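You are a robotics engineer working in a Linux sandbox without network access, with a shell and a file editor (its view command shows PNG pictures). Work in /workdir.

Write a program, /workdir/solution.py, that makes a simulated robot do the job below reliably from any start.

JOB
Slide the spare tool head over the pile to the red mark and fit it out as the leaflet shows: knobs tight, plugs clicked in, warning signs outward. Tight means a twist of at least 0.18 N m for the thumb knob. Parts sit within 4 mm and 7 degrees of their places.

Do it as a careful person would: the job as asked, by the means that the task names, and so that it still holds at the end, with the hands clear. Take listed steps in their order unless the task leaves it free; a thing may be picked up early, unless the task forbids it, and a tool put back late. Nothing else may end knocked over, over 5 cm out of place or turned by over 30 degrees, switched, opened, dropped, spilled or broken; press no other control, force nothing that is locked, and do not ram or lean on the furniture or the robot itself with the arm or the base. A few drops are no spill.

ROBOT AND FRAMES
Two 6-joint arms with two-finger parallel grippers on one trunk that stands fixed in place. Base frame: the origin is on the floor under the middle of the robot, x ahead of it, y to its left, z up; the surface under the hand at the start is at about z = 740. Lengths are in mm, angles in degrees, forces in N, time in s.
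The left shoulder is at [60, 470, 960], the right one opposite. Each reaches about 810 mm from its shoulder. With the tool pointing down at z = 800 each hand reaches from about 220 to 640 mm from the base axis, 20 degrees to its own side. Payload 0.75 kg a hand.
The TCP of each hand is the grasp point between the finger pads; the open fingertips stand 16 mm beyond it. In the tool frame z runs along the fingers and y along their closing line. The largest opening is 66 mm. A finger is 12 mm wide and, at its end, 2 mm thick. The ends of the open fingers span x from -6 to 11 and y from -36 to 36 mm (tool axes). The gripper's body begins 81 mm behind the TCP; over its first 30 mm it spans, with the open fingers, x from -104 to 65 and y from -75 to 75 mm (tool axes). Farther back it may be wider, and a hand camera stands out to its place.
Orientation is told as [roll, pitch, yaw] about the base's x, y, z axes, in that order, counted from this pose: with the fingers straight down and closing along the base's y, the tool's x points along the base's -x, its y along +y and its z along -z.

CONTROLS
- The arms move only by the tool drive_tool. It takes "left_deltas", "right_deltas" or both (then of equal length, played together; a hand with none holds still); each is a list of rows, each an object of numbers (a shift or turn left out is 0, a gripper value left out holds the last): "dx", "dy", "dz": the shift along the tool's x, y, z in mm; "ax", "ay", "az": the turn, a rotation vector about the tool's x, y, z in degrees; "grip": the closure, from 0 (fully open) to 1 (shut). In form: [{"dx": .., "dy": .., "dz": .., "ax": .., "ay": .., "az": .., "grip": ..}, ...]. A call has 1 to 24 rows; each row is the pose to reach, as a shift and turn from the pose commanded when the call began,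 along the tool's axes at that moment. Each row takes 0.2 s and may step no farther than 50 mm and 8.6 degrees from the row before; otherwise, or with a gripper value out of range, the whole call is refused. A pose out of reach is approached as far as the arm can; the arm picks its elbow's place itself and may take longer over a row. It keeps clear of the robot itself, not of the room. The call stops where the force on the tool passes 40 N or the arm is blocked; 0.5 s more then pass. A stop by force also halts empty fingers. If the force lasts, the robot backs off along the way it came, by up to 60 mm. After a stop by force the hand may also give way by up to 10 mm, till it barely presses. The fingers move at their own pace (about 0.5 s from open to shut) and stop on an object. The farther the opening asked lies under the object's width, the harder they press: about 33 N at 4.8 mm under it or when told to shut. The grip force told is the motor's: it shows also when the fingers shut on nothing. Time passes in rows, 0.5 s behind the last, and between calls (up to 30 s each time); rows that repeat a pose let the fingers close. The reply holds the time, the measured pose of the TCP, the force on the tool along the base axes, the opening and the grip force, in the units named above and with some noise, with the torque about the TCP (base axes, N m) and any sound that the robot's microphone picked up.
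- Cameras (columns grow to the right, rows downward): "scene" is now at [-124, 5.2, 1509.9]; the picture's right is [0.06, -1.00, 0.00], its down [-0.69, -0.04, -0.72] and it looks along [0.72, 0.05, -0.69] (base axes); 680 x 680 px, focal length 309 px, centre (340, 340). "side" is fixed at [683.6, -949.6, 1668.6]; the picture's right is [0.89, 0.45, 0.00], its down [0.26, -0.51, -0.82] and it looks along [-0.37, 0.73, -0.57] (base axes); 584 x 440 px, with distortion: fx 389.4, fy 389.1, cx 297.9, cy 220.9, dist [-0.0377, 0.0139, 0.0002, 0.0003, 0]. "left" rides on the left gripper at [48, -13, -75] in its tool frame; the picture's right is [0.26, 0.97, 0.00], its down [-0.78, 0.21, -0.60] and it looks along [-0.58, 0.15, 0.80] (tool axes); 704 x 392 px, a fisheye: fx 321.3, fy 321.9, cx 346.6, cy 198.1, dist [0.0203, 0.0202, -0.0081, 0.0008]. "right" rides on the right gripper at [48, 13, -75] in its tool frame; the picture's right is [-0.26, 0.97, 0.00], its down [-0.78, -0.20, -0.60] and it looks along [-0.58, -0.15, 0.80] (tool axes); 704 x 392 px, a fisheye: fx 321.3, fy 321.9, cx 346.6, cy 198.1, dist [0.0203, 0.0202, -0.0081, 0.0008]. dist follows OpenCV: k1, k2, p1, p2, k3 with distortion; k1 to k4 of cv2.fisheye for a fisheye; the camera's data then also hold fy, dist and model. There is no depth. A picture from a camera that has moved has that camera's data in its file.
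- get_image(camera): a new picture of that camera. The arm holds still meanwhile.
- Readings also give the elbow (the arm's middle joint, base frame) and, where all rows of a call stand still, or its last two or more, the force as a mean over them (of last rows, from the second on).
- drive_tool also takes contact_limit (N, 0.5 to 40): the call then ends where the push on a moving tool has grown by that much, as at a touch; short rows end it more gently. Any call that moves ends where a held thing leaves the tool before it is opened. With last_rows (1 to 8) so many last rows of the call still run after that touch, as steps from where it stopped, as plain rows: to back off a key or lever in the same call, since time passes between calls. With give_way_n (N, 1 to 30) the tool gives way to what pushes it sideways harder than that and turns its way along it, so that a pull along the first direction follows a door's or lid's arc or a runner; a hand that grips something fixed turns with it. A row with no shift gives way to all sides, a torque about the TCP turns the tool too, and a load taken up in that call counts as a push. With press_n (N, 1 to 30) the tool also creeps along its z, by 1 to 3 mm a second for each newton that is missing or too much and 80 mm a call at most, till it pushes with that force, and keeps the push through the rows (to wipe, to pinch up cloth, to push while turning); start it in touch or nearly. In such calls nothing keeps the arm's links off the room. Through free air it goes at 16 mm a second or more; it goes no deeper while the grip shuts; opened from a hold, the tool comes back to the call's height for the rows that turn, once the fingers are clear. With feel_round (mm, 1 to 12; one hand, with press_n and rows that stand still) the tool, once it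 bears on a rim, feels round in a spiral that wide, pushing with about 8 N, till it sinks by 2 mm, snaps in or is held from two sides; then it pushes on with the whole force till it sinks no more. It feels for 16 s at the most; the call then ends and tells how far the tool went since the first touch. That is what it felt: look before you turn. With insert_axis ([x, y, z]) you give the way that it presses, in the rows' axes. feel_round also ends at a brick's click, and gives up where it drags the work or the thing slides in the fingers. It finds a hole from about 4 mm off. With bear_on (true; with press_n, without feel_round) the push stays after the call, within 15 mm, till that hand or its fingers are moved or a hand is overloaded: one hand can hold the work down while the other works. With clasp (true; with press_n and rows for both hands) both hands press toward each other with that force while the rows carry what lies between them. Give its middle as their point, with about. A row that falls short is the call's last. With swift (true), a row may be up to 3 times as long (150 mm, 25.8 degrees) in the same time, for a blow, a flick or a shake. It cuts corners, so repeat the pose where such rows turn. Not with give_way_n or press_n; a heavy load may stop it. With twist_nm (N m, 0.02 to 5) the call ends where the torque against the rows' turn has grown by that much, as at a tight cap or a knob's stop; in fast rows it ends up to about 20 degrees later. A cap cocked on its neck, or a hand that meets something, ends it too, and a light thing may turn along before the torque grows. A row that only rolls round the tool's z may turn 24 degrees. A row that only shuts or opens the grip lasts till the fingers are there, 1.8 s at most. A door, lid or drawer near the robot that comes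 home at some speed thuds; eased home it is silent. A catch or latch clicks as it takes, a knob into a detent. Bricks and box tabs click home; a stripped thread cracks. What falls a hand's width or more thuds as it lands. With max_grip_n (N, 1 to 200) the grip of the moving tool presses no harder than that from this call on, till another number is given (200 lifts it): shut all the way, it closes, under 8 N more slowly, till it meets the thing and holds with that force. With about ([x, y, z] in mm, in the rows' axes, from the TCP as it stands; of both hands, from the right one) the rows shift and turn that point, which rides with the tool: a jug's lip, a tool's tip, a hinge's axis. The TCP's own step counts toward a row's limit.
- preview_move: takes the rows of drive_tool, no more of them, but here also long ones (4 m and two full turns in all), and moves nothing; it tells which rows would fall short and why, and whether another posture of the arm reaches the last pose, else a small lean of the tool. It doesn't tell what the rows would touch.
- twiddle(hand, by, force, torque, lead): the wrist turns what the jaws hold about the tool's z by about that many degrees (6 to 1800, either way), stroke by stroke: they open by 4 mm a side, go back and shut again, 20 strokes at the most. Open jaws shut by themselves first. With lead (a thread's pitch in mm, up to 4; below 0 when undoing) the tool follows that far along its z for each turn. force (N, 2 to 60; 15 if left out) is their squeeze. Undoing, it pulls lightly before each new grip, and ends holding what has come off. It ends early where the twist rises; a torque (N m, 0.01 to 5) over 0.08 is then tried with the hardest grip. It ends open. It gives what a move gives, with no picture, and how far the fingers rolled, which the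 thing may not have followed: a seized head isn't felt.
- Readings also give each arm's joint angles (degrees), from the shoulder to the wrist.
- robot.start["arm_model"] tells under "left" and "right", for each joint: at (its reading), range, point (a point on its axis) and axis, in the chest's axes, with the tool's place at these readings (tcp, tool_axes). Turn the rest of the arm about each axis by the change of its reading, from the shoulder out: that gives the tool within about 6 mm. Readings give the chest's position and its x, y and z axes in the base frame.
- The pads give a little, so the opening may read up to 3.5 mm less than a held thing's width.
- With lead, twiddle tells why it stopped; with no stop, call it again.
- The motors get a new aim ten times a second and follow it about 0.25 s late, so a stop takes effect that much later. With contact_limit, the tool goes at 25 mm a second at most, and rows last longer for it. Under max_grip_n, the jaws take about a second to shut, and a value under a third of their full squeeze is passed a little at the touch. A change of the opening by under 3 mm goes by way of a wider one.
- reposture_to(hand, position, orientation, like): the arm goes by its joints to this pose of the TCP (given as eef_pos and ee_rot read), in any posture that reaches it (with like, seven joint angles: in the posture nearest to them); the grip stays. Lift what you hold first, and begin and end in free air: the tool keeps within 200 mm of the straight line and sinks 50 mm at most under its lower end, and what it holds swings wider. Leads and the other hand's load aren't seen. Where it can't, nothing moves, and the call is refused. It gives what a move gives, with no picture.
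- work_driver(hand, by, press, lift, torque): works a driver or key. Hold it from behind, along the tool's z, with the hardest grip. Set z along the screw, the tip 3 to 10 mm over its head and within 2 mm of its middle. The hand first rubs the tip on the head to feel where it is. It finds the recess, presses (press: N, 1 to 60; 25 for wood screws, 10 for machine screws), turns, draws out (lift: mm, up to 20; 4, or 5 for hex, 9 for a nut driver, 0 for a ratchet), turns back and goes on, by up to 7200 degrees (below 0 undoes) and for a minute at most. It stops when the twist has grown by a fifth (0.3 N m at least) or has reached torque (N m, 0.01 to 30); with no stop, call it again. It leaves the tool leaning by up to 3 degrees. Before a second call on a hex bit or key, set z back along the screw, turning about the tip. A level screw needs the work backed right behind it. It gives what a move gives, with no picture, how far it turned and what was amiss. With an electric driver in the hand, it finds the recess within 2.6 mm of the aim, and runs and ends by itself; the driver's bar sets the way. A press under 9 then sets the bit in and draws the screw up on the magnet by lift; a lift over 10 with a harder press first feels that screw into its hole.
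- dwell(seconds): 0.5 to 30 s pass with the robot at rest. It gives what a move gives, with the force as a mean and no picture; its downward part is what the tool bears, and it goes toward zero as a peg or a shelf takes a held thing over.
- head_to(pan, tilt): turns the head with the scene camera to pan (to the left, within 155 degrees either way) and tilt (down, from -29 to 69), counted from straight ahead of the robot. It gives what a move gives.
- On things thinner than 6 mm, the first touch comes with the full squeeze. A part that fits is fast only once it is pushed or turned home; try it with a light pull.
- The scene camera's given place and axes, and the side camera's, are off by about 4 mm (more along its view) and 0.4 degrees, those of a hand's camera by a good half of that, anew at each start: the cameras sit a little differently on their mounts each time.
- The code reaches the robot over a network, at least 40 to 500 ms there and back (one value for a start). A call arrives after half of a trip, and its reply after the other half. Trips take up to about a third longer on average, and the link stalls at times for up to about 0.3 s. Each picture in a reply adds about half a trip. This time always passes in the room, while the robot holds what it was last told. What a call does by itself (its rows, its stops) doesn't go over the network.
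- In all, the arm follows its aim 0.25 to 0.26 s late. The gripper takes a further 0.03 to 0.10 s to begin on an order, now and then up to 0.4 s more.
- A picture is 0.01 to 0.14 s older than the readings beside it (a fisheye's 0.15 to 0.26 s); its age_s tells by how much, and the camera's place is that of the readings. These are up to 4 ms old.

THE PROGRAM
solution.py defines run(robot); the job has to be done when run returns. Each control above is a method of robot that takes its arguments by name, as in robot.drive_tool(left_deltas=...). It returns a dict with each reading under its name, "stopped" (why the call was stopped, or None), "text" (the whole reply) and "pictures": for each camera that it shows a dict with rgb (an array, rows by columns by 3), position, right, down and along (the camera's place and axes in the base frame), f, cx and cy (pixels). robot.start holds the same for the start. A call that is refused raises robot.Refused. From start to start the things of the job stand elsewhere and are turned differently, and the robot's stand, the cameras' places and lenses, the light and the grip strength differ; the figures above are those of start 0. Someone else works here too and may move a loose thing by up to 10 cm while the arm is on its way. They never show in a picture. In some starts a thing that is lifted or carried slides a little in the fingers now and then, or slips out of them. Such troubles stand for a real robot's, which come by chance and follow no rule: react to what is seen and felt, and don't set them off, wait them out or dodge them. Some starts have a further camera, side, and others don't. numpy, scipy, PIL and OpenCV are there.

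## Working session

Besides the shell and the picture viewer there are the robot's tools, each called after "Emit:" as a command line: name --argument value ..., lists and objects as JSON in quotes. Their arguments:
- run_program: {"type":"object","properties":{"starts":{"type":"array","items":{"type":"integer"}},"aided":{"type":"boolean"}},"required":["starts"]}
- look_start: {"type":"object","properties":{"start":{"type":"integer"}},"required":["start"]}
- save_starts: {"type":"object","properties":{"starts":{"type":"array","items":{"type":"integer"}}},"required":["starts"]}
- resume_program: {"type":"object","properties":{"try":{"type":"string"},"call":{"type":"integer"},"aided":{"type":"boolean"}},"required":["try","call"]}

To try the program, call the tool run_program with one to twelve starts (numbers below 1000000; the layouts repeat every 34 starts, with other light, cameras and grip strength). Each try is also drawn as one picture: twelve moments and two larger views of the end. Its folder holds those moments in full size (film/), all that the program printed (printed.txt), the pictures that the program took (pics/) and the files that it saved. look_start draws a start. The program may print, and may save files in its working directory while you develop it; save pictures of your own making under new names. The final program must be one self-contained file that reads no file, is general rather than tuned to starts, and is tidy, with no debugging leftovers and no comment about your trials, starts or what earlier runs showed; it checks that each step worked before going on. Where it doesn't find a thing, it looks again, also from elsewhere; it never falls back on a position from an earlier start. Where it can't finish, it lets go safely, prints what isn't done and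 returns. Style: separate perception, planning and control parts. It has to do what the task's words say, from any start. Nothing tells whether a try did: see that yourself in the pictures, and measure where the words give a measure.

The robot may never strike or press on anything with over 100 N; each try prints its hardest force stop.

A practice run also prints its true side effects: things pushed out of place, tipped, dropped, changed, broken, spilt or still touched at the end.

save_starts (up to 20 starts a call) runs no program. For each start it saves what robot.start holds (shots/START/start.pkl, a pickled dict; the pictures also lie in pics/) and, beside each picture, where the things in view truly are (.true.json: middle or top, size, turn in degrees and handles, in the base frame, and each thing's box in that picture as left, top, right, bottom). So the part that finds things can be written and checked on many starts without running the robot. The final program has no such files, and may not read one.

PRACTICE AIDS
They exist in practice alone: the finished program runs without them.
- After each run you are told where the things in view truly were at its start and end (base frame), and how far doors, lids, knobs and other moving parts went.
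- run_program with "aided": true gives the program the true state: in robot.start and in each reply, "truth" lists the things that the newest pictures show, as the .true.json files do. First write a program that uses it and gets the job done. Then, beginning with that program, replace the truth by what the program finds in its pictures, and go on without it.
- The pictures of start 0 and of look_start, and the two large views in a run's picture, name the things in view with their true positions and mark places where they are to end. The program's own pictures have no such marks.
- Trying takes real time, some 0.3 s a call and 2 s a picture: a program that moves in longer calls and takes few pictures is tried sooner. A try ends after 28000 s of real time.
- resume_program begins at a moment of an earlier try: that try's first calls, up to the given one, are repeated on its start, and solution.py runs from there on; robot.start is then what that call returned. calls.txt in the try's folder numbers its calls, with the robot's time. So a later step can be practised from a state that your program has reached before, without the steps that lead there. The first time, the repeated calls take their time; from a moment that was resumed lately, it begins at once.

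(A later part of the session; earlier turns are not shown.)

Emit:
run_program --starts '[0,4,7,11,12]' --aided true

```text
start 0: the program ran to its end; ended at 1410 s after 915 calls; force stops 1, the hardest at 40 N; side effects: none; picture: runs/044_start0/film.png
truly, at the start (base frame, mm): lifting sucker middle [757.0, 316.0, 777.0], turned -130.0 degrees; forwarding sucker middle [457.0, 593.0, 777.0], turned -115.0 degrees; sheet separator middle [640.0, -42.0, 774.0], turned 159.0 degrees; rear guide middle [495.0, -190.0, 777.0], turned -90.0 degrees; lifting sucker middle [618.0, 409.0, 777.0], turned 89.0 degrees; forwarding sucker middle [429.0, 327.0, 777.0], turned -104.0 degrees; sheet separator middle [332.0, -364.0, 774.0], turned 14.0 degrees; rear guide middle [495.0, -280.0, 777.0], turned -90.0 degrees; sucker guard middle [565.0, -235.0, 764.0], turned -90.0 degrees; blower nozzle middle [340.0, 171.0, 763.0], turned -76.0 degrees; thumb knob middle [672.0, -200.0, 754.0], turned -36.0 degrees; blower nozzle middle [648.0, 225.0, 763.0], turned 153.0 degrees; thumb knob middle [322.0, -118.0, 754.0], turned 168.0 degrees; vacuum valve middle [353.0, 83.0, 761.0], turned 22.0 degrees; spare tool head middle [489.0, 121.0, 836.0], slid to 0.0 (shut 0.0, open 40.0)
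truly, at the end (base frame, mm): lifting sucker middle [757.0, 316.0, 777.0], turned -130.0 degrees; forwarding sucker middle [457.0, 593.0, 777.0], turned -115.0 degrees; sheet separator middle [415.0, -7.0, 809.0], turned -90.0 degrees; rear guide middle [495.0, -190.0, 777.0], turned -90.0 degrees; lifting sucker middle [618.0, 409.0, 777.0], turned 89.0 degrees; forwarding sucker middle [429.0, 327.0, 777.0], turned -104.0 degrees; sheet separator middle [332.0, -364.0, 774.0], turned 14.0 degrees; rear guide middle [495.0, -280.0, 777.0], turned -90.0 degrees; sucker guard middle [455.0, 80.0, 864.0], turned -90.0 degrees; blower nozzle middle [340.0, 171.0, 763.0], turned -76.0 degrees; thumb knob middle [672.0, -200.0, 754.0], turned -36.0 degrees; blower nozzle middle [648.0, 225.0, 763.0], turned 153.0 degrees; thumb knob middle [289.0, -150.0, 755.0], turned 32.0 degrees; vacuum valve middle [353.0, 83.0, 761.0], turned 22.0 degrees
truly, parts that move: spare tool head slides from 0 (shut) to 40 (open) mm: 0 at the start, 0 to 40.2 on the way, 40 at the end
Trying again: the sheet separator is not in its seat.
Trying again: the sheet separator was missed by the fingers.
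Trying again: the sheet separator was missed by the fingers.
Trying again: the sheet separator is not where it was.
Trying again: the sheet separator is not where it was.
Trying again: the sheet separator was missed by the fingers.
Trying again: the sheet separator has slid too far in the fingers.
Trying again: the sheet separator did not go in.
Trying again: the sheet separator slipped out of the left hand.
Trying again: the sheet separator was missed by the fingers.
Trying again: the sucker guard was missed by the fingers.
Trying again: the sucker guard slipped out of the left hand.
Not done: 2 x thumb knob not fitted; 2 x lifting sucker not fitted; 2 x forwarding sucker not fitted; 1 x vacuum valve not fitted; 2 x blower nozzle not fitted; 2 x rear guide not fitted.

start 4: the program ran to its end; ended at 932 s after 735 calls; force stops 0; side effects: none; picture: runs/044_start4/film.png
truly, at the start (base frame, mm): lifting sucker middle [325.0, 169.0, 777.0], turned 121.0 degrees; forwarding sucker middle [659.0, 39.0, 777.0], turned 74.0 degrees; sheet separator middle [422.0, -469.0, 774.0], turned 170.0 degrees; rear guide middle [545.0, -340.0, 777.0], turned -90.0 degrees; lifting sucker middle [366.0, 325.0, 777.0], turned 28.0 degrees; forwarding sucker middle [670.0, 148.0, 777.0], turned -146.0 degrees; sheet separator middle [450.0, -267.0, 774.0], turned -22.0 degrees; rear guide middle [545.0, -430.0, 777.0], turned -90.0 degrees; sucker guard middle [615.0, -385.0, 764.0], turned -90.0 degrees; blower nozzle middle [376.0, 122.0, 763.0], turned 40.0 degrees; thumb knob middle [516.0, -578.0, 754.0], turned -115.0 degrees; blower nozzle middle [401.0, 161.0, 763.0], turned 145.0 degrees; thumb knob middle [379.0, -306.0, 754.0], turned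 89.0 degrees; vacuum valve middle [450.0, 179.0, 761.0], turned 6.0 degrees; spare tool head middle [539.0, -29.0, 836.0], slid to 0.0 (shut 0.0, open 40.0)
truly, at the end (base frame, mm): lifting sucker middle [325.0, 169.0, 777.0], turned 121.0 degrees; forwarding sucker middle [531.0, 5.0, 829.0], turned -80.0 degrees; sheet separator middle [422.0, -469.0, 774.0], turned 170.0 degrees; rear guide middle [545.0, -340.0, 777.0], turned -90.0 degrees; lifting sucker middle [366.0, 325.0, 777.0], turned 28.0 degrees; forwarding sucker middle [362.0, -162.0, 777.0], turned -167.0 degrees; sheet separator middle [450.0, -267.0, 774.0], turned -22.0 degrees; rear guide middle [545.0, -430.0, 777.0], turned -90.0 degrees; sucker guard middle [504.0, -71.0, 864.0], turned -90.0 degrees; thumb knob middle [516.0, -578.0, 754.0], turned -115.0 degrees; thumb knob middle [379.0, -306.0, 754.0], turned 89.0 degrees; vacuum valve middle [450.0, 179.0, 761.0], turned 6.0 degrees
truly, parts that move: spare tool head slides from 0 (shut) to 40 (open) mm: 0 at the start, 0 to 40.1 on the way, 40.1 at the end
Trying again: the sucker guard was missed by the fingers.
Trying again: the sucker guard did not go in.
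Trying again: the sucker guard was missed by the fingers.
Trying again: the sucker guard was missed by the fingers.
Not done: 2 x sheet separator not fitted; 2 x thumb knob not fitted; 2 x lifting sucker not fitted; 1 x vacuum valve not fitted; 2 x blower nozzle not fitted; 2 x rear guide not fitted.

start 7: the program ran to its end; ended at 616 s after 316 calls; force stops 0; side effects: none; picture: runs/044_start7/film.png
truly, at the start (base frame, mm): lifting sucker middle [489.0, 215.0, 777.0], turned -39.0 degrees; forwarding sucker middle [696.0, 164.0, 777.0], turned 0.0 degrees; sheet separator middle [680.0, -130.0, 774.0], turned 73.0 degrees; rear guide middle [545.0, -290.0, 777.0], turned -90.0 degrees; lifting sucker middle [655.0, 328.0, 777.0], turned -130.0 degrees; forwarding sucker middle [388.0, 65.0, 777.0], turned 170.0 degrees; sheet separator middle [477.0, -479.0, 774.0], turned 169.0 degrees; rear guide middle [545.0, -380.0, 777.0], turned -90.0 degrees; sucker guard middle [615.0, -335.0, 764.0], turned -90.0 degrees; blower nozzle middle [663.0, 425.0, 763.0], turned -41.0 degrees; thumb knob middle [699.0, -195.0, 754.0], turned 16.0 degrees; blower nozzle middle [441.0, 96.0, 763.0], turned 53.0 degrees; thumb knob middle [471.0, -272.0, 754.0], turned 70.0 degrees; vacuum valve middle [390.0, 378.0, 761.0], turned -33.0 degrees; spare tool head middle [539.0, 21.0, 836.0], slid to 0.0 (shut 0.0, open 40.0)
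truly, at the end (base frame, mm): lifting sucker middle [489.0, 215.0, 777.0], turned -39.0 degrees; forwarding sucker middle [696.0, 164.0, 777.0], turned 0.0 degrees; sheet separator middle [465.0, -106.0, 809.0], turned -90.0 degrees; rear guide middle [545.0, -290.0, 777.0], turned -90.0 degrees; lifting sucker middle [655.0, 328.0, 777.0], turned -130.0 degrees; forwarding sucker middle [388.0, 65.0, 777.0], turned 170.0 degrees; sheet separator middle [477.0, -479.0, 774.0], turned 169.0 degrees; rear guide middle [545.0, -380.0, 777.0], turned -90.0 degrees; sucker guard middle [504.0, -19.0, 864.0], turned -90.0 degrees; blower nozzle middle [663.0, 425.0, 763.0], turned -41.0 degrees; thumb knob middle [391.0, -5.0, 754.0], turned -4.0 degrees; blower nozzle middle [441.0, 96.0, 763.0], turned 53.0 degrees; thumb knob middle [471.0, -272.0, 754.0], turned 70.0 degrees; vacuum valve middle [390.0, 378.0, 761.0], turned -33.0 degrees
truly, parts that move: spare tool head slides from 0 (shut) to 40 (open) mm: 0 at the start, 0 to 39.9 on the way, 39.9 at the end
Trying again: the thumb knob is not where it was.
Trying again: the sheet separator slipped out of the right hand.
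Trying again: the sucker guard was missed by the fingers.
Not done: 2 x thumb knob not fitted; 2 x lifting sucker not fitted; 2 x forwarding sucker not fitted; 1 x vacuum valve not fitted; 2 x blower nozzle not fitted; 2 x rear guide not fitted.

start 11: the program ran to its end; ended at 610 s after 319 calls; force stops 1, the hardest at 40 N; side effects: none; picture: runs/044_start11/film.png
truly, at the start (base frame, mm): lifting sucker middle [434.0, 166.0, 777.0], turned -51.0 degrees; forwarding sucker middle [421.0, 265.0, 777.0], turned 34.0 degrees; sheet separator middle [418.0, 2.0, 774.0], turned -51.0 degrees; rear guide middle [595.0, -240.0, 777.0], turned -90.0 degrees; lifting sucker middle [739.0, 266.0, 777.0], turned 140.0 degrees; forwarding sucker middle [622.0, 498.0, 777.0], turned -127.0 degrees; sheet separator middle [452.0, -328.0, 774.0], turned -72.0 degrees; rear guide middle [595.0, -330.0, 777.0], turned -90.0 degrees; sucker guard middle [665.0, -285.0, 764.0], turned -90.0 degrees; blower nozzle middle [750.0, 507.0, 763.0], turned -124.0 degrees; thumb knob middle [474.0, -189.0, 754.0], turned -96.0 degrees; blower nozzle middle [730.0, 169.0, 763.0], turned 168.0 degrees; thumb knob middle [545.0, -348.0, 754.0], turned -160.0 degrees; vacuum valve middle [587.0, 263.0, 761.0], turned -146.0 degrees; spare tool head middle [589.0, 71.0, 836.0], slid to 0.0 (shut 0.0, open 40.0)
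truly, at the end (base frame, mm): lifting sucker middle [434.0, 166.0, 777.0], turned -51.0 degrees; forwarding sucker middle [421.0, 265.0, 777.0], turned 34.0 degrees; sheet separator middle [418.0, 2.0, 774.0], turned -51.0 degrees; rear guide middle [595.0, -240.0, 777.0], turned -90.0 degrees; lifting sucker middle [415.0, -125.0, 777.0], turned 100.0 degrees; forwarding sucker middle [622.0, 498.0, 777.0], turned -127.0 degrees; sheet separator middle [452.0, -328.0, 774.0], turned -72.0 degrees; rear guide middle [595.0, -330.0, 777.0], turned -90.0 degrees; sucker guard middle [416.0, -246.0, 742.0], turned 45.0 degrees; blower nozzle middle [750.0, 507.0, 763.0], turned -124.0 degrees; thumb knob middle [474.0, -189.0, 754.0], turned -96.0 degrees; blower nozzle middle [532.0, 42.0, 845.0], turned -115.0 degrees; thumb knob middle [545.0, -348.0, 754.0], turned -160.0 degrees; vacuum valve middle [587.0, 263.0, 761.0], turned -146.0 degrees; spare tool head middle [589.0, 21.0, 836.0], slid to 50.2 (shut 0.0, open 40.0); leaflet middle [901.0, 26.0, 873.0], turned -92.0 degrees
truly, parts that move: spare tool head slides from 0 (shut) to 40 (open) mm: 0 at the start, 0 to 50.2 on the way, 50.2 at the end
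Trying again: the blower nozzle slipped out of the left hand.
Trying again: the left hand has no clear way.
Trying again: the left hand has no clear way.
Trying again: the left hand has no clear way.
Trying again: the left hand has no clear way.
Trying again: the left hand has no clear way.
Trying again: the left hand has no clear way.
Trying again: the left hand has no clear way.
Trying again: the left hand has no clear way.
Trying again: the left hand has no clear way.
Trying again: the left hand has no clear way.
Trying again: the left hand has no clear way.
Trying again: the left hand has no clear way.
Trying again: the left hand has no clear way.
Trying again: the left hand has no clear way.
Trying again: the left hand has no clear way.
Trying again: the left hand has no clear way.
Trying again: the left hand has no clear way.
Trying again: the left hand has no clear way.
Trying again: the left hand has no clear way.
Trying again: the left hand has no clear way.
Trying again: the left hand has no clear way.
Trying again: the left hand has no clear way.
Trying again: the left hand has no clear way.
Trying again: the left hand has no clear way.
Trying again: the left hand has no clear way.
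Trying again: the left hand has no clear way.
Trying again: the left hand has no clear way.
Stopped: the left hand has no clear way.
Not done: 2 x sheet separator not fitted; 2 x thumb knob not fitted; 2 x lifting sucker not fitted; 2 x forwarding sucker not fitted; 1 x vacuum valve not fitted; 1 x blower nozzle not fitted; 1 x sucker guard not fitted; 2 x rear guide not fitted.

start 12: the program ran to its end; ended at 952 s after 627 calls; force stops 0; side effects: none; picture: runs/044_start12/film.png
truly, at the start (base frame, mm): lifting sucker middle [407.0, 382.0, 777.0], turned 27.0 degrees; forwarding sucker middle [713.0, 109.0, 777.0], turned 45.0 degrees; rear guide middle [595.0, -240.0, 777.0], turned -90.0 degrees; lifting sucker middle [532.0, 486.0, 777.0], turned -18.0 degrees; forwarding sucker middle [387.0, -25.0, 777.0], turned -13.0 degrees; sheet separator middle [413.0, -278.0, 774.0], turned -61.0 degrees; rear guide middle [595.0, -330.0, 777.0], turned -90.0 degrees; sucker guard middle [665.0, -285.0, 764.0], turned -90.0 degrees; blower nozzle middle [450.0, 524.0, 763.0], turned -61.0 degrees; thumb knob middle [449.0, -440.0, 754.0], turned 36.0 degrees; blower nozzle middle [421.0, 298.0, 763.0], turned -128.0 degrees; thumb knob middle [430.0, -110.0, 754.0], turned -173.0 degrees; vacuum valve middle [740.0, 262.0, 761.0], turned -15.0 degrees; spare tool head middle [589.0, 71.0, 836.0], slid to 0.0 (shut 0.0, open 40.0)
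truly, at the end (base frame, mm): lifting sucker middle [407.0, 382.0, 777.0], turned 27.0 degrees; forwarding sucker middle [713.0, 109.0, 777.0], turned 45.0 degrees; sheet separator middle [515.0, 117.0, 809.0], turned -90.0 degrees; rear guide middle [595.0, -240.0, 777.0], turned -90.0 degrees; lifting sucker middle [532.0, 486.0, 777.0], turned -18.0 degrees; forwarding sucker middle [387.0, -25.0, 777.0], turned -13.0 degrees; sheet separator middle [515.0, -57.0, 809.0], turned -90.0 degrees; rear guide middle [595.0, -330.0, 777.0], turned -90.0 degrees; sucker guard middle [554.0, 30.0, 864.0], turned -91.0 degrees; blower nozzle middle [450.0, 524.0, 763.0], turned -61.0 degrees; thumb knob middle [449.0, -440.0, 754.0], turned 36.0 degrees; thumb knob middle [430.0, -110.0, 754.0], turned -173.0 degrees; vacuum valve middle [740.0, 262.0, 761.0], turned -15.0 degrees
truly, parts that move: spare tool head slides from 0 (shut) to 40 (open) mm: 0 at the start, 0 to 40.3 on the way, 40 at the end
Trying again: the sucker guard did not go in.
Trying again: the sucker guard slipped out of the left hand.
Not done: 2 x thumb knob not fitted; 2 x lifting sucker not fitted; 2 x forwarding sucker not fitted; 1 x vacuum valve not fitted; 2 x blower nozzle not fitted; 2 x rear guide not fitted.
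```

```bash
cd /workdir && cat lg.py; for s in 11 12; do echo "--- $s"; grep -v "tip to\|settle\|squeeze" runs/044_start$s/log.txt | cut -c1-210 | awk '!(/no clear way/ && c++>2)' | grep -v "held\|pre " | head -70; done
```

```text
"summary of runs: python lg.py RUN"
import sys,glob,re
for d in sorted(glob.glob(f'runs/{sys.argv[1]}*')):
    out=[]; cur=None
    for l in open(d+'/log.txt'):
        if l.startswith('== searched'): out.append('S('+l.split()[2]+l[l.index('missing')+7:].strip().replace('[]','')+')')
        elif l.startswith('== slide'): out.append('slide')
        elif l.startswith('== tighten'): w=l.split(); cur=[f'T{w[2][0]}{w[3]}',0,'']; out.append(cur)
        elif l.startswith('=='): w=l.split(); cur=[w[1]+w[2]+w[3][0]+'+'*(int(w[4])-1),0,'']; out.append(cur)
        elif l.startswith('>>>'): out.append('<'+l[4:].strip().replace('Trying again: ','')+'>')
        elif 'tip to' in l and cur and cur[0][0]!='T':
            m=re.findall(r'-?\d+\.\d',l); 
            if prev.startswith('   settle'): cur[1]+=1
        elif 'twist' in l and cur: cur[2]=':'+l.split()[1]
        elif l.startswith('   !') and 'snap' not in l: out.append('!'+l[l.index('['):][:70].strip())
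        elif l.startswith('real') or 'Error' in l: out.append(l.strip())
        prev=l
    print(d[5:],' '.join(o if isinstance(o,str) else o[0]+(f'x{o[1]}' if o[1]>1 else '')+o[2] for o in out))
--- 11
located left 5.9 [-596.0 -61.2 -740.2]
cal left [0.76, 0.7, 0.69, 0.68, 0.75, 0.76] [0.0 0.0 0.0 -1.7 -2.5 2.0]
cal right [0.73, 0.71, 0.69, 0.68, 0.73, 0.71] [-0.0 0.1 -0.3 -0.4 -2.9 3.9]
== searched 26 26 110.1 rg[5 -310 0] rg[5 -400 0] sg[75 -356 0] bn[160 438 0] bn[140 99 0] vv[-3 193 0] fs[-169 196 0] fs[33 429 0] ls[-156 96 0] ls[150 196 0] tk[-116 -259 0] tk[-46 -418 0] ss[-120 -393 0] ss[
== slide left 50/-50 t 121.1
   HEAD moved -40.3 to -40.3
hard ['bn']
== ls F left 1 g 32 50/-40 50/-80 cost 5.5 t 137.0
   grip left 15.4 31.9 [-5.0, 1.5, 1.2]
== sg F left 1 g 140 47/43 50/11 cost 32.9 t 193.3
== sg F right 1 g 10 42/86 33/67 cost 32.9 t 193.3
   TRUTH lifting sucker [-187. -196.   34.] 0
   grip right 5.2 32.4 [17.9, 1.2, -7.8]
   [37] offered [-0.4 -1.7 -3.0 0.1 -0.3 0.0] 0.89 57
   [38] offered [0.2 0.4 0.2 -0.1 0.0 0.1] 0.92 43
   [39] offered [0.1 0.1 -0.0 -0.1 0.1 -0.1] 0.91 43
   grip left 3.5 6.4 [-8.4, 6.2, 0.3]
== sweep 0 left 1 t 264.1
   TRUTH blower nozzle [123. 147.  21.] 158
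   [43] sweep [-0.8 -0.3 -0.6 -0.1 0.2 -0.1] [138.8 97.3 68.3] low 23.1 [23.8, -16.0, -6.5]
   TRUTH blower nozzle [119. 186.   3.] 90
   [44] sweep [-0.5 0.3 -1.0 -0.1 0.2 0.1] [142.1 129.8 61.3] low 14.2 [27.2, -15.8, -6.2]
   [45] sweep [-0.7 -0.2 -1.0 -0.2 0.2 0.1] [139.8 158.2 59.3] low 12.2 [27.1, -15.4, -6.2]
   TRUTH blower nozzle [118. 210.   2.] 90
   [46] sweep [-1.1 -0.4 -0.9 -0.2 0.1 0.1] [140.8 192.8 51.8] low 3.2 [26.2, -11.9, -5.5]
   TRUTH blower nozzle [117. 242.   2.] 90
   [47] sweep [-0.9 0.1 -0.1 -0.3 0.1 0.3] [135.7 225.4 50.2] low 3.2 [20.1, -8.8, -6.8]
   [48] sweep [0.3 0.2 3.2 -0.3 -0.5 0.1] [137.9 209.8 135.3] low 88.4 [3.7, -1.0, -6.5]
== sg F right 1 g 178 59/8 0/45 cost 12.1 t 309.5
   [51] offered [0.4 2.2 4.4 -0.2 -0.5 1.0] 0.97 123
   [52] offered [-0.1 -0.1 0.3 0.8 0.0 -0.3] 0.95 127
   [53] offered [0.0 -0.1 0.1 -0.1 0.1 0.0] 0.97 128
   grip right 47.2 30.9 [-6.4, -4.3, 2.5]
   TRUTH sucker guard [-186. -318.    0.] 90
== searched 3 58 375.2 rg[5 -310 0] rg[5 -400 0] sg[-158 -334 2]L vv[-3 193 0] fs[-169 196 0] fs[33 429 0] ls[-156 96 0] ls[-175 -196 0] tk[-116 -259 0] tk[-46 -418 0] ss[-120 -393 0] ss[-158 -57 0] bn[129 267 
== sg F left 1 g 145 45/-19 45/11 cost 22.7 t 375.2
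== sg F right 1 g 175 1/45 48/22 cost 22.7 t 375.2
   grip right 46.9 33.0 [2.7, 1.5, 14.8]
   [63] offered [-0.2 -1.6 -2.8 -0.5 -0.0 -0.9] 0.81 119
   [64] offered [0.1 0.3 1.1 -0.2 -0.3 0.3] 0.79 117
   [65] offered [0.1 0.8 0.5 0.0 -0.2 0.3] 0.79 112
   grip left 3.5 12.6 [-9.2, 6.9, 0.2]
== sweep 0 left 1 t 431.9
   TRUTH blower nozzle [116. 247.   2.] 90
   [69] sweep [-0.6 -0.6 -0.1 -0.4 -0.1 0.0] [127.7 229.5 48.4] low 2.9 [18.1, -7.4, -1.9]
   TRUTH blower nozzle [116. 279.   2.] 90
   [70] sweep [-0.4 -0.0 -0.2 -0.3 0.1 0.2] [129.8 256.7 48.7] low 2.9 [-20.6, 6.5, 2.2]
   TRUTH blower nozzle [118. 293.   2.] 90
   [71] sweep [-0.2 0.5 -0.7 -0.2 0.1 -0.1] [129.8 257.3 48.2] low 2.5 [-16.7, 6.4, 2.4]
   [72] sweep [0.0 -0.7 2.5 -0.2 -0.3 0.1] [130.7 256.3 131.9] low 86.2 [2.4, 0.1, -2.0]
== sg F right 1 g 175 48/22 0/45 cost 11.7 t 467.1
   [75] offered [-0.7 1.0 2.1 -0.3 -0.8 1.3] 0.95 150
   [76] offered [-0.1 -0.1 0.2 0.3 -0.2 0.1] 0.93 149
   [77] offered [-0.2 0.2 0.1 0.2 -0.1 0.1] 0.92 152
   grip right 46.9 30.8 [3.4, 3.9, 0.1]
== searched 3 82 528.6 rg[5 -310 0] rg[5 -400 0] sg[-158 -333 2]L vv[-3 193 0] fs[-169 196 0] fs[33 429 0] ls[-156 96 0] ls[-175 -196 0] tk[-116 -259 0] tk[-46 -418 0] ss[-120 -393 0] ss[-158 -57 0] bn[133 318 
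== bn 1 left 2 g 85 34/177 8/-98 cost 16.4 t 528.6
   grip left 45.5 30.6 [-9.6, 2.4, 1.3]
== bn 1 left 1 g 34 20/-9 70/10 cost 9.7 t 567.4
   TRUTH blower nozzle [-189.  242.    2.] 90
   grip left 14.3 33.1 [-8.8, 3.4, 2.8]
   press -6.0 [3.6, -8.6, 10.7] [-67.5 -18.0 128.3]
   press -12.0 [7.2, -7.7, 15.3] [-71.4 -18.0 122.7]
   ! left 607.5 ['stopped in row 3 (left hand): the force on the tool passed its limit at 40 N (the readings are from after the stop); the commanded pose is now the measured one']
>>> Trying again: the blower nozzle slipped out of the left hand.
>>> Trying again: the left hand has no clear way.
== sg 0 left 1 g 137 50/-9 50/-90 cost 17.8 t 609.9
== sg 0 right 1 g 178 1/45 40/-51 cost 17.8 t 609.9
>>> Trying again: the left hand has no clear way.
== sg 0 left 1 g 136 51/-16 40/-90 cost 18.3 t 609.9
--- 12
located left 6.2 [-588.8 -68.5 -738.6]
cal left [0.72, 0.69, 0.73, 0.69, 0.71, 0.72] [0.0 -0.1 -0.0 -0.3 0.3 0.1]
cal right [0.7, 0.73, 0.7, 0.71, 0.75, 0.71] [0.0 0.1 -0.1 -2.3 0.7 0.5]
== searched 45 47 274.6 rg[5 -310 0] rg[5 -400 0] sg[75 -356 0] bn[-141 454 0] bn[-169 228 0] vv[150 192 0] fs[-203 -95 0] ls[-184 314 0] ls[-58 416 0] tk[-142 -510 0] tk[-160 -180 0] ss[78 -551 0] ss[-161 -340
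== slide left 40/-30 t 279.4
   HEAD moved -40.0 to -40.0
hard []
== ss 0 right 1 g 8 20/28 20/-0 cost 3.0 t 295.1
   grip right 23.6 21.9 [0.8, -0.8, -0.3]
   TRUTH sheet separator [ -78. -121.   68.] 2
   [56] seated ss [1.0 -0.8 1.4 -0.2 -0.8 -0.6] z 36.1 0.66 303 cam 0.8
== ss 1 right 2 g 9 30/-47 30/40 cost 1.1 t 343.3
   grip right 23.6 22.7 [4.6, 0.0, -0.1]
== ss 1 left 1 g 8 20/40 20/-0 cost 2.6 t 376.6
   TRUTH sheet separator [-190.    2.   32.] 0
   grip left 23.6 22.5 [-6.4, 10.4, 1.7]
   TRUTH sheet separator [-79.  53.  67.] 3
   [67] seated ss [2.1 0.4 0.9 -0.3 -2.4 -0.2] z 35.6 0.77 243 cam 0.73
== sg 0 right 1 g 53 52/90 50/90 cost 8.7 t 413.2
   grip right 5.4 23.0 [8.6, -0.4, -8.3]
>>> Trying again: the sucker guard did not go in.
== sg 0 left 1 g 181 40/-123 0/-45 cost 11.8 t 621.8
   [118] offered [-2.1 -2.2 2.1 -0.4 0.0 2.0] 0.69 166
   [119] offered [0.0 -0.2 0.4 0.4 0.9 -0.6] 0.7 167
   [120] offered [-0.0 -0.1 -0.1 -0.1 0.0 -0.0] 0.69 166
   grip left 47.0 22.1 [-9.5, 9.8, -0.1]
== sg 0 right 1 g 54 48/39 60/90 cost 18.4 t 671.0
== sg 0 left 1 g 181 1/-45 50/-101 cost 18.4 t 671.0
   TRUTH sucker guard [-179.   98.   -0.] 90
   grip left 47.0 22.2 [-7.0, 5.2, 3.8]
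>>> Trying again: the sucker guard slipped out of the left hand.
   TRUTH sucker guard [-183.   93.   -0.] 90
== searched 21 145 842.7 rg[5 -310 0] rg[5 -400 0] bn[-141 454 0] bn[-169 228 0] vv[150 192 0] fs[-203 -95 0] ls[-184 314 0] ls[-58 416 0] tk[-142 -510 0] tk[-160 -180 0] sg[-194 70 2]L missing ['fs']
== sg 0 right 1 g 53 50/16 50/90 cost 18.7 t 842.7
== sg 0 left 1 g 181 0/-42 40/-123 cost 18.7 t 842.7
   grip left 47.2 21.7 [-6.6, 8.7, 9.9]
   [150] offered [0.0 1.4 -1.7 -0.7 0.2 -0.4] 0.79 155
   [151] offered [0.1 -0.3 0.9 0.3 -0.8 -0.5] 0.81 133
   [152] offered [0.5 1.0 -1.5 0.3 -1.2 -1.0] 0.78 127
   grip right 3.5 9.5 [0.6, 1.3, 1.0]
   TRUTH sucker guard [-39. -34. 122.] 0
   [168] seated sg [-0.1 0.0 -0.2 -0.3 -0.1 -0.7] z 99.8 0.72 81 cam 0.79
>>> Not done: 2 x thumb knob not fitted; 2 x lifting sucker not fitted; 2 x forwarding sucker not fitted; 1 x vacuum valve not fitted; 2 x blower nozzle not fitted; 2 x rear guide not fitted.
real time 901 robot 951.7 MB 466 cpu 172
```

```bash
cd /workdir && cat src/50_planning.py
```

```text
# =============================================================================
# Planning: where the hand can hold a part, and how it gets there
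# =============================================================================

WAY_OUT = 45.0              # how far the open hand backs away from a part
LIFT = 35.0                 # how far a part is first raised
CRUISE = 245.0              # the tool's height on long ways


def clearance(points, things, enough, floor=0.0):
    """Least distance from the points to the table and the things, up to enough."""
    least = min(enough, points[:, 2].min() - floor)
    low, high = points.min(0), points.max(0)
    for body, where in things:
        reach, middle = max(least, 0.0), where[:3, :3] @ body.middle + where[:3, 3]
        if norm(middle - middle.clip(low, high)) > body.radius + reach:
            continue
        local = (points - where[:3, 3]) @ where[:3, :3]
        near = (np.abs(local - body.middle) < body.half + reach).all(1)
        if near.any():
            least = min(least, body.distance(local[near]).min())
    return least


class Stance:
    """The hand at a part: its pose, its opening when shut and when open, and the way it comes and goes."""

    def __init__(self, tool=None, width=0.0, spare=0.0, way_out=None, cost=np.inf):
        self.tool, self.width, self.opening = tool, width, min(width + spare, OPENING)
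        self.way_out, self.cost = way_out, cost

    @property
    def outside(self):
        return shifted(self.tool, self.way_out)


class Planner:
    """Plans for one arm."""

    def __init__(self, side, calibration, bench):
        self.side, self.calibration, self.bench = side, calibration, bench
        self.linkage = calibration.linkage

    def strain(self, tools, most=1.0):
        return self.linkage.strain(self.calibration.flange(tools), most)

    def room(self, tool, opening, things, load=None):
        """Clearance of the fingers with their load, and that of the palm and the forearm."""
        fingers = finger_skins(opening) if load is None else np.vstack([finger_skins(opening), load])
        frames = self.linkage.frames(self.linkage.joints(self.calibration.flange(tool)))
        forearm = apply(self.calibration.stand, np.linspace(frames[3][:3, 3], frames[5][:3, 3], 12))
        things = things + [self.bench.leaflet, (TRUNK, self.bench.base)]
        return (clearance(apply(tool, fingers), things, 12.0),
                min(clearance(apply(tool, PALM_SKINS[self.side]), things, 20.0),
                    clearance(forearm, things[:-1], 50.0) - 30))

    def _crowding(self, tools, opening, things):
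        """The cost of coming near things at any of these poses."""
        cost = 0.0
        for tool in tools:
            fingers, palm = self.room(tool, opening, things)
            if fingers < 0.5 or palm < 2:
                return np.inf
            cost = max(cost, max(0, 6 - fingers) / 2 + max(0, 14 - palm) / 4 + max(0, 6 - palm) / 2)
        return cost

    def stance(self, tool, width, lift, things, strain):
        """The best opening and way out for a hold at this pose, where the part takes up some width."""
        best = Stance()
        held = self._crowding([tool, shifted(tool, lift)], width, things)
        for spare, price in ((16, 0.0), (10, 0.4), (6, 1.2)):
            if held + price + strain >= best.cost:
                break
            for k, way in enumerate((unit(UP - tool[:3, 2]), UP, -tool[:3, 2])):
                tools = np.array([shifted(tool, way * WAY_OUT * share) for share in (0, 0.5, 1)])
                cost = strain + price + 0.05 * k + 0.3 * self.strain(tools[-1])
                if cost + held < best.cost:
                    cost += max(held, self._crowding(tools, width + spare, things))
                    if cost < best.cost:
                        best = Stance(tool, width, spare, way * WAY_OUT, cost)
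        return best

    def _raised(self, tool, height):
        flange = self.calibration.flange(shifted(tool, UP * max(0.0, height - tool[2, 3])))
        return self.calibration.unflange(self.linkage.pulled_in(flange, 8.0))

    def gaze(self, target, aside, lean, distance):
        """A pose, well over the work, in which the camera sees a point beside the fingertips."""
        axes = leaning(heading(target - self.calibration.shoulder) + aside, lean)
        eye, along = self.calibration.seen_mount[:3, 3], self.calibration.seen_mount[:3, 2]
        sight = unit(0.6 * along - 0.4 * unit(eye))
        return self._raised(pose(target - axes @ (eye + sight * distance), axes), 200)

    def can_hover(self, tool):
        return self.strain(tool) < np.inf and min(self.room(tool, OPENING, self.bench.things())) >= 12

    def route(self, start, goal, opening, things, load=None):
        """Poses to pass through, joint by joint, on a clear way to the goal. A load is carried low."""
        def room(tool):
            sag = min(12.0, 0.15 * min(norm(tool[:3, 3] - end[:3, 3]) for end in (start, goal)))
            return min(self.room(shifted(tool, -sag * UP), opening, things, load))

        def least_room(way):
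            joints = self.calibration.joints(np.array([start, *way, goal]))
            legs = [np.linspace(a, b, 2 + int(np.abs(b - a).max() / 1.5)) for a, b in zip(joints, joints[1:])]
            return min(room(self.calibration.tool(q)) for q in np.vstack(legs))

        def between(a, b, share):
            first, last = self.calibration.joints(np.array([a, b]))
            return self.calibration.tool(first + share * (last - first))

        ways, low = [], max(start[2, 3], goal[2, 3])
        if norm(goal[:3, 3] - start[:3, 3]) < 150:
            ways += [[]] + [[self._raised(end, CRUISE)] for end in (goal, start) if load is None]
        for height in [low, low + 25, low + 50, low + 80] * (load is not None) + [CRUISE, CRUISE + 60]:
            up, over = self._raised(start, height), self._raised(goal, height)
            ways += [[between(up, over, share), over] for share in ((0,) if load is None else (0.6, 0.3, 0))]
        enough, rooms = min(room(start), room(goal)) - 1.0, []
        for way in ways:
            rooms.append(least_room(way))
            if rooms[-1] >= enough:
                break
        if max(rooms) < min(enough, 0.0) - 1.0:
            raise Trouble(f"the {self.side} hand has no clear way")
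        return ways[int(np.argmax(rooms))] + [goal]


def askew_grasps(kind):
    """Each grasp also with the pads askew to the part, which gives way as they shut; and by how much."""
    skews = list(itertools.product((0, -10, 10, -20, 20), (0,) if kind.round else (0, -12, 12)))
    hinges = unit(np.cross(kind.grasps[:, :3, 1], UP) + 1e-3 * kind.grasps[:, :3, 2 if kind.round else 0])
    tools = [[nudged(tool, np.r_[0, 0, 0, tilt * hinge + twist * UP], site) for tilt, twist in skews]
             for tool, site, hinge in zip(kind.grasps, kind.sites, hinges)]
    return np.array(tools), np.hypot(*np.transpose(skews))


class Station:
    """A part at one pose, and one arm's best stance there for each of its grasps."""

    def __init__(self, planner, part, where, lift, things, askew=False):
        kind = self.kind = part.kind
        self.planner, self.lift, self.things = planner, lift * UP, things
        self.costs = kind.costs + 2 * part.mishaps[planner.side]
        grasps, skews = askew_grasps(kind) if askew else (kind.grasps[:, None], np.zeros(1))
        self.tools = (where @ kind.symmetries @ grasps[:, :, None]).reshape(len(grasps), -1, 4, 4)
        self.skews = np.repeat(skews, len(kind.symmetries))
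        flat = self.tools.reshape(-1, 4, 4)
        strains = (planner.strain(flat) + planner.strain(pose(self.lift) @ flat)) / 2
        self.strains = np.where(flat[:, 2, 2] < 0.1, strains, np.inf).reshape(len(grasps), -1) + self.skews / 7
        self.floor = self.strains.min(1)        # per grasp, what a stance costs at the least
        self._stances = {}

    def stance(self, grasp):
        if grasp not in self._stances:
            best = Stance()
            for i in np.argsort(self.strains[grasp]):
                if self.strains[grasp, i] >= best.cost:
                    break
                width = self.kind.widths[grasp] + 0.22 * self.skews[i]
                stance = self.planner.stance(self.tools[grasp, i], width, self.lift, self.things,
                                             self.strains[grasp, i])
                best = min(best, stance, key=lambda s: s.cost)
            self._stances[grasp], self.floor[grasp] = best, best.cost
        return self._stances[grasp]


class Transfer:
    """The cheapest way for one of the arms to bring a part from one pose to another.

    takes and puts hold a station for each arm. The cost is inf where there is no way.
    """

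    def __init__(self, takes, puts):
        self.cost = np.inf
        self.offer = None           # the transfer by which the other arm holds the part out, if it does
        options = [(take.costs[g] + take.floor[g] + put.floor[g], g, take, put)
                   for take, put in zip(takes, puts) for g in range(len(take.floor))]
        for floor, g, take, put in sorted(options, key=lambda option: option[0]):
            if floor >= self.cost:
                break
            cost = take.costs[g] + put.stance(g).cost
            if cost + take.floor[g] < self.cost and cost + take.stance(g).cost < self.cost:
                self.side, self.grasp = take.planner.side, g
                self.take, self.put = take.stance(g), put.stance(g)
                self.place = self.put.tool @ inverse(take.kind.grasps[g])
                self.cost = cost + self.take.cost

    @staticmethod
    def floor(takes, puts):
        return min((take.costs + take.floor + put.floor).min() for take, put in zip(takes, puts))


class Hold:
    """A station that has but one grasp and stance."""

    def __init__(self, planner, kind, grasp, stance):
        self.planner, self.kind, self.costs = planner, kind, np.zeros(len(kind.grasps))
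        self.floor = np.where(np.arange(len(kind.grasps)) == grasp, stance.cost, np.inf)
        self.stance = lambda _: stance


class Meeting:
    """Plans transfers in which the part may pass from hand to hand, in the air between the arms."""

    PRICE, BACK = 8.0, 100.0        # the cost of passing it; how far the hands come and go along their fingers

    def __init__(self, planners, part):
        kind, bench = part.kind, planners[0].bench
        self.planners, self.kind, self.things = planners, kind, bench.things(part)
        middle = apply(bench.base, (410, 0, TABLE_TOP + 230))
        turns = Rotation.random(1500, random_state=0).as_matrix()
        self.places = np.array([pose(middle - rotation @ kind.middle, rotation) for rotation in turns])
        self.strains = [np.array([self._strains(planner, grasp) for grasp in kind.grasps]) for planner in planners]
        left, right = self.strains
        self.costs = self.PRICE + np.array([(strains + right).min(1) for strains in left])    # by left and right grasp
        for z, gap in ((5, 24), (-50, 80), (-110, 170)):
            points = kind.grasps[:, :3, 3] + z * kind.grasps[:, :3, 2]
            self.costs[np.linalg.norm(points[:, None] - points, axis=2) < gap] = np.inf
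        self._stances = {}

    def _strains(self, planner, grasp):
        """By place, the strain of an arm that comes to the grasp from its own side and not from below."""
        tools, strains = self.places @ grasp, np.full(len(self.places), np.inf)
        apt = (tools[:, 2, 2] < 0.1) & (tools[:, 1, 2] * outward(planner.side) < -0.2)
        strains[apt] = planner.strain(tools[apt]) + planner.strain(tools[apt] @ pose(-self.BACK * UP)) / 2
        return strains

    def stances(self, grasps):
        """The left and the right hand's stances where they meet with these grasps."""
        if grasps not in self._stances:
            place = self.places[(self.strains[0][grasps[0]] + self.strains[1][grasps[1]]).argmin()]
            left, right = both = [Stance(tool, self.kind.widths[grasp], 18, -self.BACK * tool[:3, 2], 0.0)
                                  for grasp in grasps for tool in [place @ self.kind.grasps[grasp]]]
            skin = apply(left.tool, np.vstack([finger_skins(left.opening), PALM_SKINS["left"]]))
            room = min(clearance(skin, hand_at("right", right.tool, right.opening), 25.0),
                       *[2 * min(planner.room(tool, stance.opening, self.things)) + 1
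                         for planner, stance in zip(self.planners, both) for tool in (stance.tool, stance.outside)])
            self.costs[grasps] += (25 - room) / 5 if room > 9 else np.inf
            self._stances[grasps] = both
        return self._stances[grasps]

    def _cheapest(self, takes, arm, costs, passes):
        """The cost and the (arm, grasp) of the holds that end with an arm; costs: what follows, by its grasp."""
        costs = costs + takes[arm].costs
        if not passes:
            costs = costs + takes[arm].floor
            return costs.min(), [(arm, costs.argmin())]
        pairs = (self.costs if arm else self.costs.T) + costs
        cost, holds = self._cheapest(takes, 1 - arm, pairs.min(1), passes - 1)
        return cost, holds + [(arm, pairs[holds[-1][1]].argmin())]

    def transfer(self, takes, puts):
        """The last of the transfers from one station to the other. Costs are refined till the cheapest holds stay."""
        holds, last = [], None
        while holds != last:
            last, (cost, holds) = holds, min(self._cheapest(takes, arm, puts[arm].floor, passes)
                                             for arm in (0, 1) for passes in range(3))
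            if cost == np.inf:
                return Transfer([], [])
            stances = [takes[holds[0][0]].stance(holds[0][1])]
            for giver, taker in zip(holds, holds[1:]):
                both = self.stances(tuple(grasp for _, grasp in sorted((giver, taker))))
                stances += [both[giver[0]], both[taker[0]]]
            stances.append(puts[holds[-1][0]].stance(holds[-1][1]))
        transfer = None
        for (arm, grasp), take, put in zip(holds, stances[::2], stances[1::2]):
            offer, transfer = transfer, Transfer(*[[Hold(self.planners[arm], self.kind, grasp, stance)]
                                                   for stance in (take, put)])
            transfer.offer, transfer.cost = offer, cost
        return transfer


def transfers_of(planners, part):
    """The function that plans a part's transfers from station to station."""
    return Meeting(planners, part).transfer if part.kind.topples else Transfer


def stations(planners, part, where, lift, askew=False):
    things = planners[0].bench.things(part)
    return [Station(planner, part, where, lift, things, askew) for planner in planners]


def free_spots(bench, part, lying=False):
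    """Clear places on the table, before the robot, where the part can be stood, or laid."""
    kind, things = part.kind, bench.things(part)
    if lying:
        options = kind.rests[1:], (-145, -175), range(-320, 321, 80), range(0, 360, 45)
    else:
        yaws = () if kind.topples else (0,) if kind.round else (0, -40, 40, -90, 90)
        options = kind.rests[:1], (-125, -150, -175), range(-320, 321, 40), yaws
    for rest, x, y, yaw in itertools.product(*options):
        spot = pose(rotation=rot_z(yaw)) @ rest
        centre = apply(spot, kind.middle * lying)
        spot = shifted(spot, (x - centre[0], apply(bench.base, (400, y, 0))[1] - centre[1], 0))
        if clearance(apply(spot, kind.skin), things, 30.0, floor=-np.inf) >= 30 - 10 * lying:
            yield spot


class Delivery:
    """Plans the transfers that bring a part to a seat, if need be by way of the table."""

    def __init__(self, planners, part):
        self.planners, self.part, self.bench = planners, part, planners[0].bench
        self.start = stations(planners, part, part.pose, LIFT, askew=True)
        self.transfer, self._spots = transfers_of(planners, part), {}

    def spots(self, lying):
        if lying not in self._spots:
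            self._spots[lying] = [stations(self.planners, self.part, spot, LIFT)
                                  for spot in free_spots(self.bench, self.part, lying)]
        return self._spots[lying]

    def plan(self, seat):
        """The transfers and their cost, which is inf where there is no way."""
        kind = self.part.kind
        end = stations(self.planners, self.part, shifted(self.bench.seat(kind, seat), kind.short * UP),
                       kind.entry + 11 - kind.short)
        transfers, cost = self.upright(end)
        return (transfers, cost) if cost < np.inf else self._laid_down_first(end)

    def upright(self, end, start=None):
        """Straight to the end, or with a stop on the table where the part is stood."""
        start = start or self.start
        best, relay = [self.transfer(start, end)], self.part.kind.relay
        cost = best[0].cost
        if cost > relay + 3:
            def floor(spot):
                return relay + Transfer.floor(start, spot) + Transfer.floor(spot, end)

            for spot in sorted(self.spots(False), key=floor)[:60]:
                if floor(spot) < cost - 0.5:
                    hops = [Transfer(start, spot), Transfer(spot, end)]
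                    if relay + hops[0].cost + hops[1].cost < cost:
                        best, cost = hops, relay + hops[0].cost + hops[1].cost
        return best, cost

    def aside(self):
        """The transfer to a free spot on the table; its cost is inf where there is none."""
        spots = sorted(self.spots(not self.part.upright), key=lambda spot: Transfer.floor(self.start, spot))
        return min([Transfer(self.start, spot) for spot in spots[:20] or [[]]], key=lambda transfer: transfer.cost)

    def _laid_down_first(self, end):
        """For a part that lies badly: it is first laid where it is easier to take."""
        def floor(spot):
            return Transfer.floor(self.start, spot) + min(Transfer.floor(spot, end), 25)

        if any(station.stance(grasp).cost < np.inf for station in self.start for grasp in range(len(station.floor))):
            hops = ((Transfer(self.start, spot), spot) for spot in sorted(self.spots(True), key=floor))
            for hop, spot in itertools.islice(((hop, spot) for hop, spot in hops if hop.cost < np.inf), 12):
                rest, cost = self.upright(end, spot)
                if cost < np.inf:
                    return [hop] + rest, hop.cost + 10 + cost
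        return [], np.inf


def plan_rest(planners, side, part, grasp):
    """The transfer that stands, or else lays, a held part on the table; or None."""
    held = [Hold(planner, part.kind, grasp, Stance(cost=0.0 if planner.side == side else np.inf))
            for planner in planners]
    transfer = transfers_of(planners, part)
    for lying, most in ((False, 6), (True, np.inf)):
        best = Transfer([], [])
        spots = free_spots(planners[0].bench, part, lying)
        for spot in sorted(spots, key=lambda spot: norm(spot[:3, 3] - part.middle)):
            if best.cost > 2.5:
                best = min(best, transfer(held, stations(planners, part, spot, LIFT)), key=lambda option: option.cost)
        if best.cost < most:
            return best
    return None


def plan_step(planners, kind):
    """Share the loose parts of a kind among its free seats: (part, seat, transfers) of the first."""
    bench = planners[0].bench
    parts, seats = bench.loose(kind), bench.free_seats(kind)
    deliveries = [Delivery(planners, part) for part in parts]
    plans = {(delivery.part, seat): delivery.plan(seat) for delivery in deliveries for seat in seats}

    def cost(pairing):
        return min(plans[pairing][1], 1000.0)

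    shares = [list(zip(some, order)) for some in itertools.permutations(parts)
              for order in itertools.permutations(seats)]
    first = min(min(shares, key=lambda share: sum(map(cost, share))), key=cost, default=None)
    return (*first, plans[first][0]) if first and cost(first) < 1000 else None


def plan_slide(planners, distance):
    """The arm, and its stance, that can move the head's handle by a distance along y."""
    bench = planners[0].bench
    handle, things = Part(GRIP, bench.head), [thing for thing in bench.things() if thing[0] is not HEAD]
    ends = [[Station(planner, handle, shifted(bench.head, HANDLE + (0, y, 3)), 5, things) for planner in planners]
            for y in (0, distance)]
    return Transfer(*ends)


def plan_squaring(planners, separator):
    """The arm, and its stance, that can push a fitted separator's web against the plate."""
    before = stations(planners, Part(WEB, separator.pose), separator.pose, 5)
    return Transfer(before, before)


class Stroke:
    """The longest clockwise sweep that an arm can make about a knob, with its hand at some lean."""

    STEP, OPENING = 8.0, 42.0

    def __init__(self, planner, knob, lean):
        self.side, self.lean = planner.side, lean
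        things, grip = planner.bench.things(knob), apply(knob.pose, KNOB_GRIP)
        ahead = heading(grip - planner.calibration.shoulder)

        def tool(azimuth):
            axes = leaning(ahead + azimuth, lean)
            return pose(grip - axes[:, 2] * PINCH[2], axes)

        def free(azimuth):
            fingers, palm = planner.room(tool(azimuth), self.OPENING, things)
            stretch = planner.linkage.stretch(planner.calibration.flange(tool(azimuth)))
            return planner.strain(tool(azimuth)) < np.inf and stretch < 596 and fingers > 3 and palm > 8

        left, right = (list(itertools.takewhile(free, np.arange(0, end, np.sign(end) * self.STEP)))
                       for end in (155, -155))
        self.tools = np.array([tool(azimuth) for azimuth in left[:0:-1] + right])
        self.sweep = self.STEP * (len(self.tools) - 1)
        self.cost = 360 / self.sweep + lean / 12 if self.sweep > 0 else np.inf


def plan_stroke(planners, knob):
    return min((Stroke(planner, knob, lean) for planner in planners for lean in (0, 12, 18, 24, 32, 40, 48)),
               key=lambda stroke: stroke.cost)


def holding(kind, place, hold, tool):
    """The tool's pose, next to the given one, that puts a held part at a place."""
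    if not kind.round:
        return min((place @ symmetry @ inverse(hold) for symmetry in kind.symmetries),
                   key=lambda option: norm(twist_between(tool, option)[3:]))
    axes = aligning((tool @ hold)[:3, 2], place[:3, 2]) @ tool[:3, :3]
    return pose(place[:3, 3] - axes @ hold[:3, 3], axes)


def centred(hold, kind, grasp):
    """The part's pose in the tool's frame once the shutting fingers have centred it."""
    across = min((symmetry @ kind.grasps[grasp] for symmetry in kind.symmetries),
                 key=lambda tool: norm(turn_vector(hold @ tool)))
    pinch = apply(hold @ across, PINCH)
    twist = np.r_[0, -pinch[1], 0, turn_vector(aligning((hold @ across)[:3, 1], vec(0, 1, 0)))]
    return nudged(hold, twist, pinch)


class Lookouts:
    """The poses from which one arm can overlook the table, and how well each shows each point."""

    def __init__(self, planner, view, points):
        self.planner, self.tools, self.eyes, shown = planner, [], [], []
        bench, mount, view = planner.bench, planner.calibration.seen_mount, copy.copy(view)
        depth = depth_image(view, view.fingers())
        for x, y, z in itertools.product(range(270, 790, 85), range(-560, 561, 112), (250, 330)):
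            eye = apply(bench.base, (x, y, TABLE_TOP + z))
            ahead = heading(eye - planner.calibration.shoulder)
            axes = [leaning(ahead + aside, lean) for aside in range(-90, 91, 30) for lean in (-25, -5, 15, 35)]
            tools = np.array([pose(eye - rotation @ mount[:3, 3], rotation) for rotation in axes])
            tools = tools[planner.strain(tools) < 2.5]
            if len(tools):
                near = ((520 - np.linalg.norm(points - eye, axis=1)) / 200).clip(0, 1)
                near *= ~hidden(eye, points, bench.fixture(), 2.0)
            for tool in tools:
                view.pose = tool @ mount
                pixels = view.project(points)
                shown.append(near * view.shows(pixels, 25) * (sample(depth, pixels)[:, 0] > 1000))
                self.tools.append(tool)
                self.eyes.append(eye)
        self.shown, self.worth = np.array(shown, np.float32), np.ones(len(shown))

    def best(self, wishes):
        """The number and the merit of the pose that shows most of what is wished for."""
        merits = self.shown @ wishes * self.worth
        for number in np.argsort(-merits):
            if self.planner.can_hover(self.tools[number]):
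                return number, merits[number]
            self.worth[number] = 0
        return 0, 0.0

    def forget(self):
        self.worth[:] = 1

    def used(self, number):
        """Later views had better be from elsewhere."""
        self.worth *= np.clip(np.linalg.norm(self.eyes - self.eyes[number], axis=1) / 200, 0.3, 1)
```

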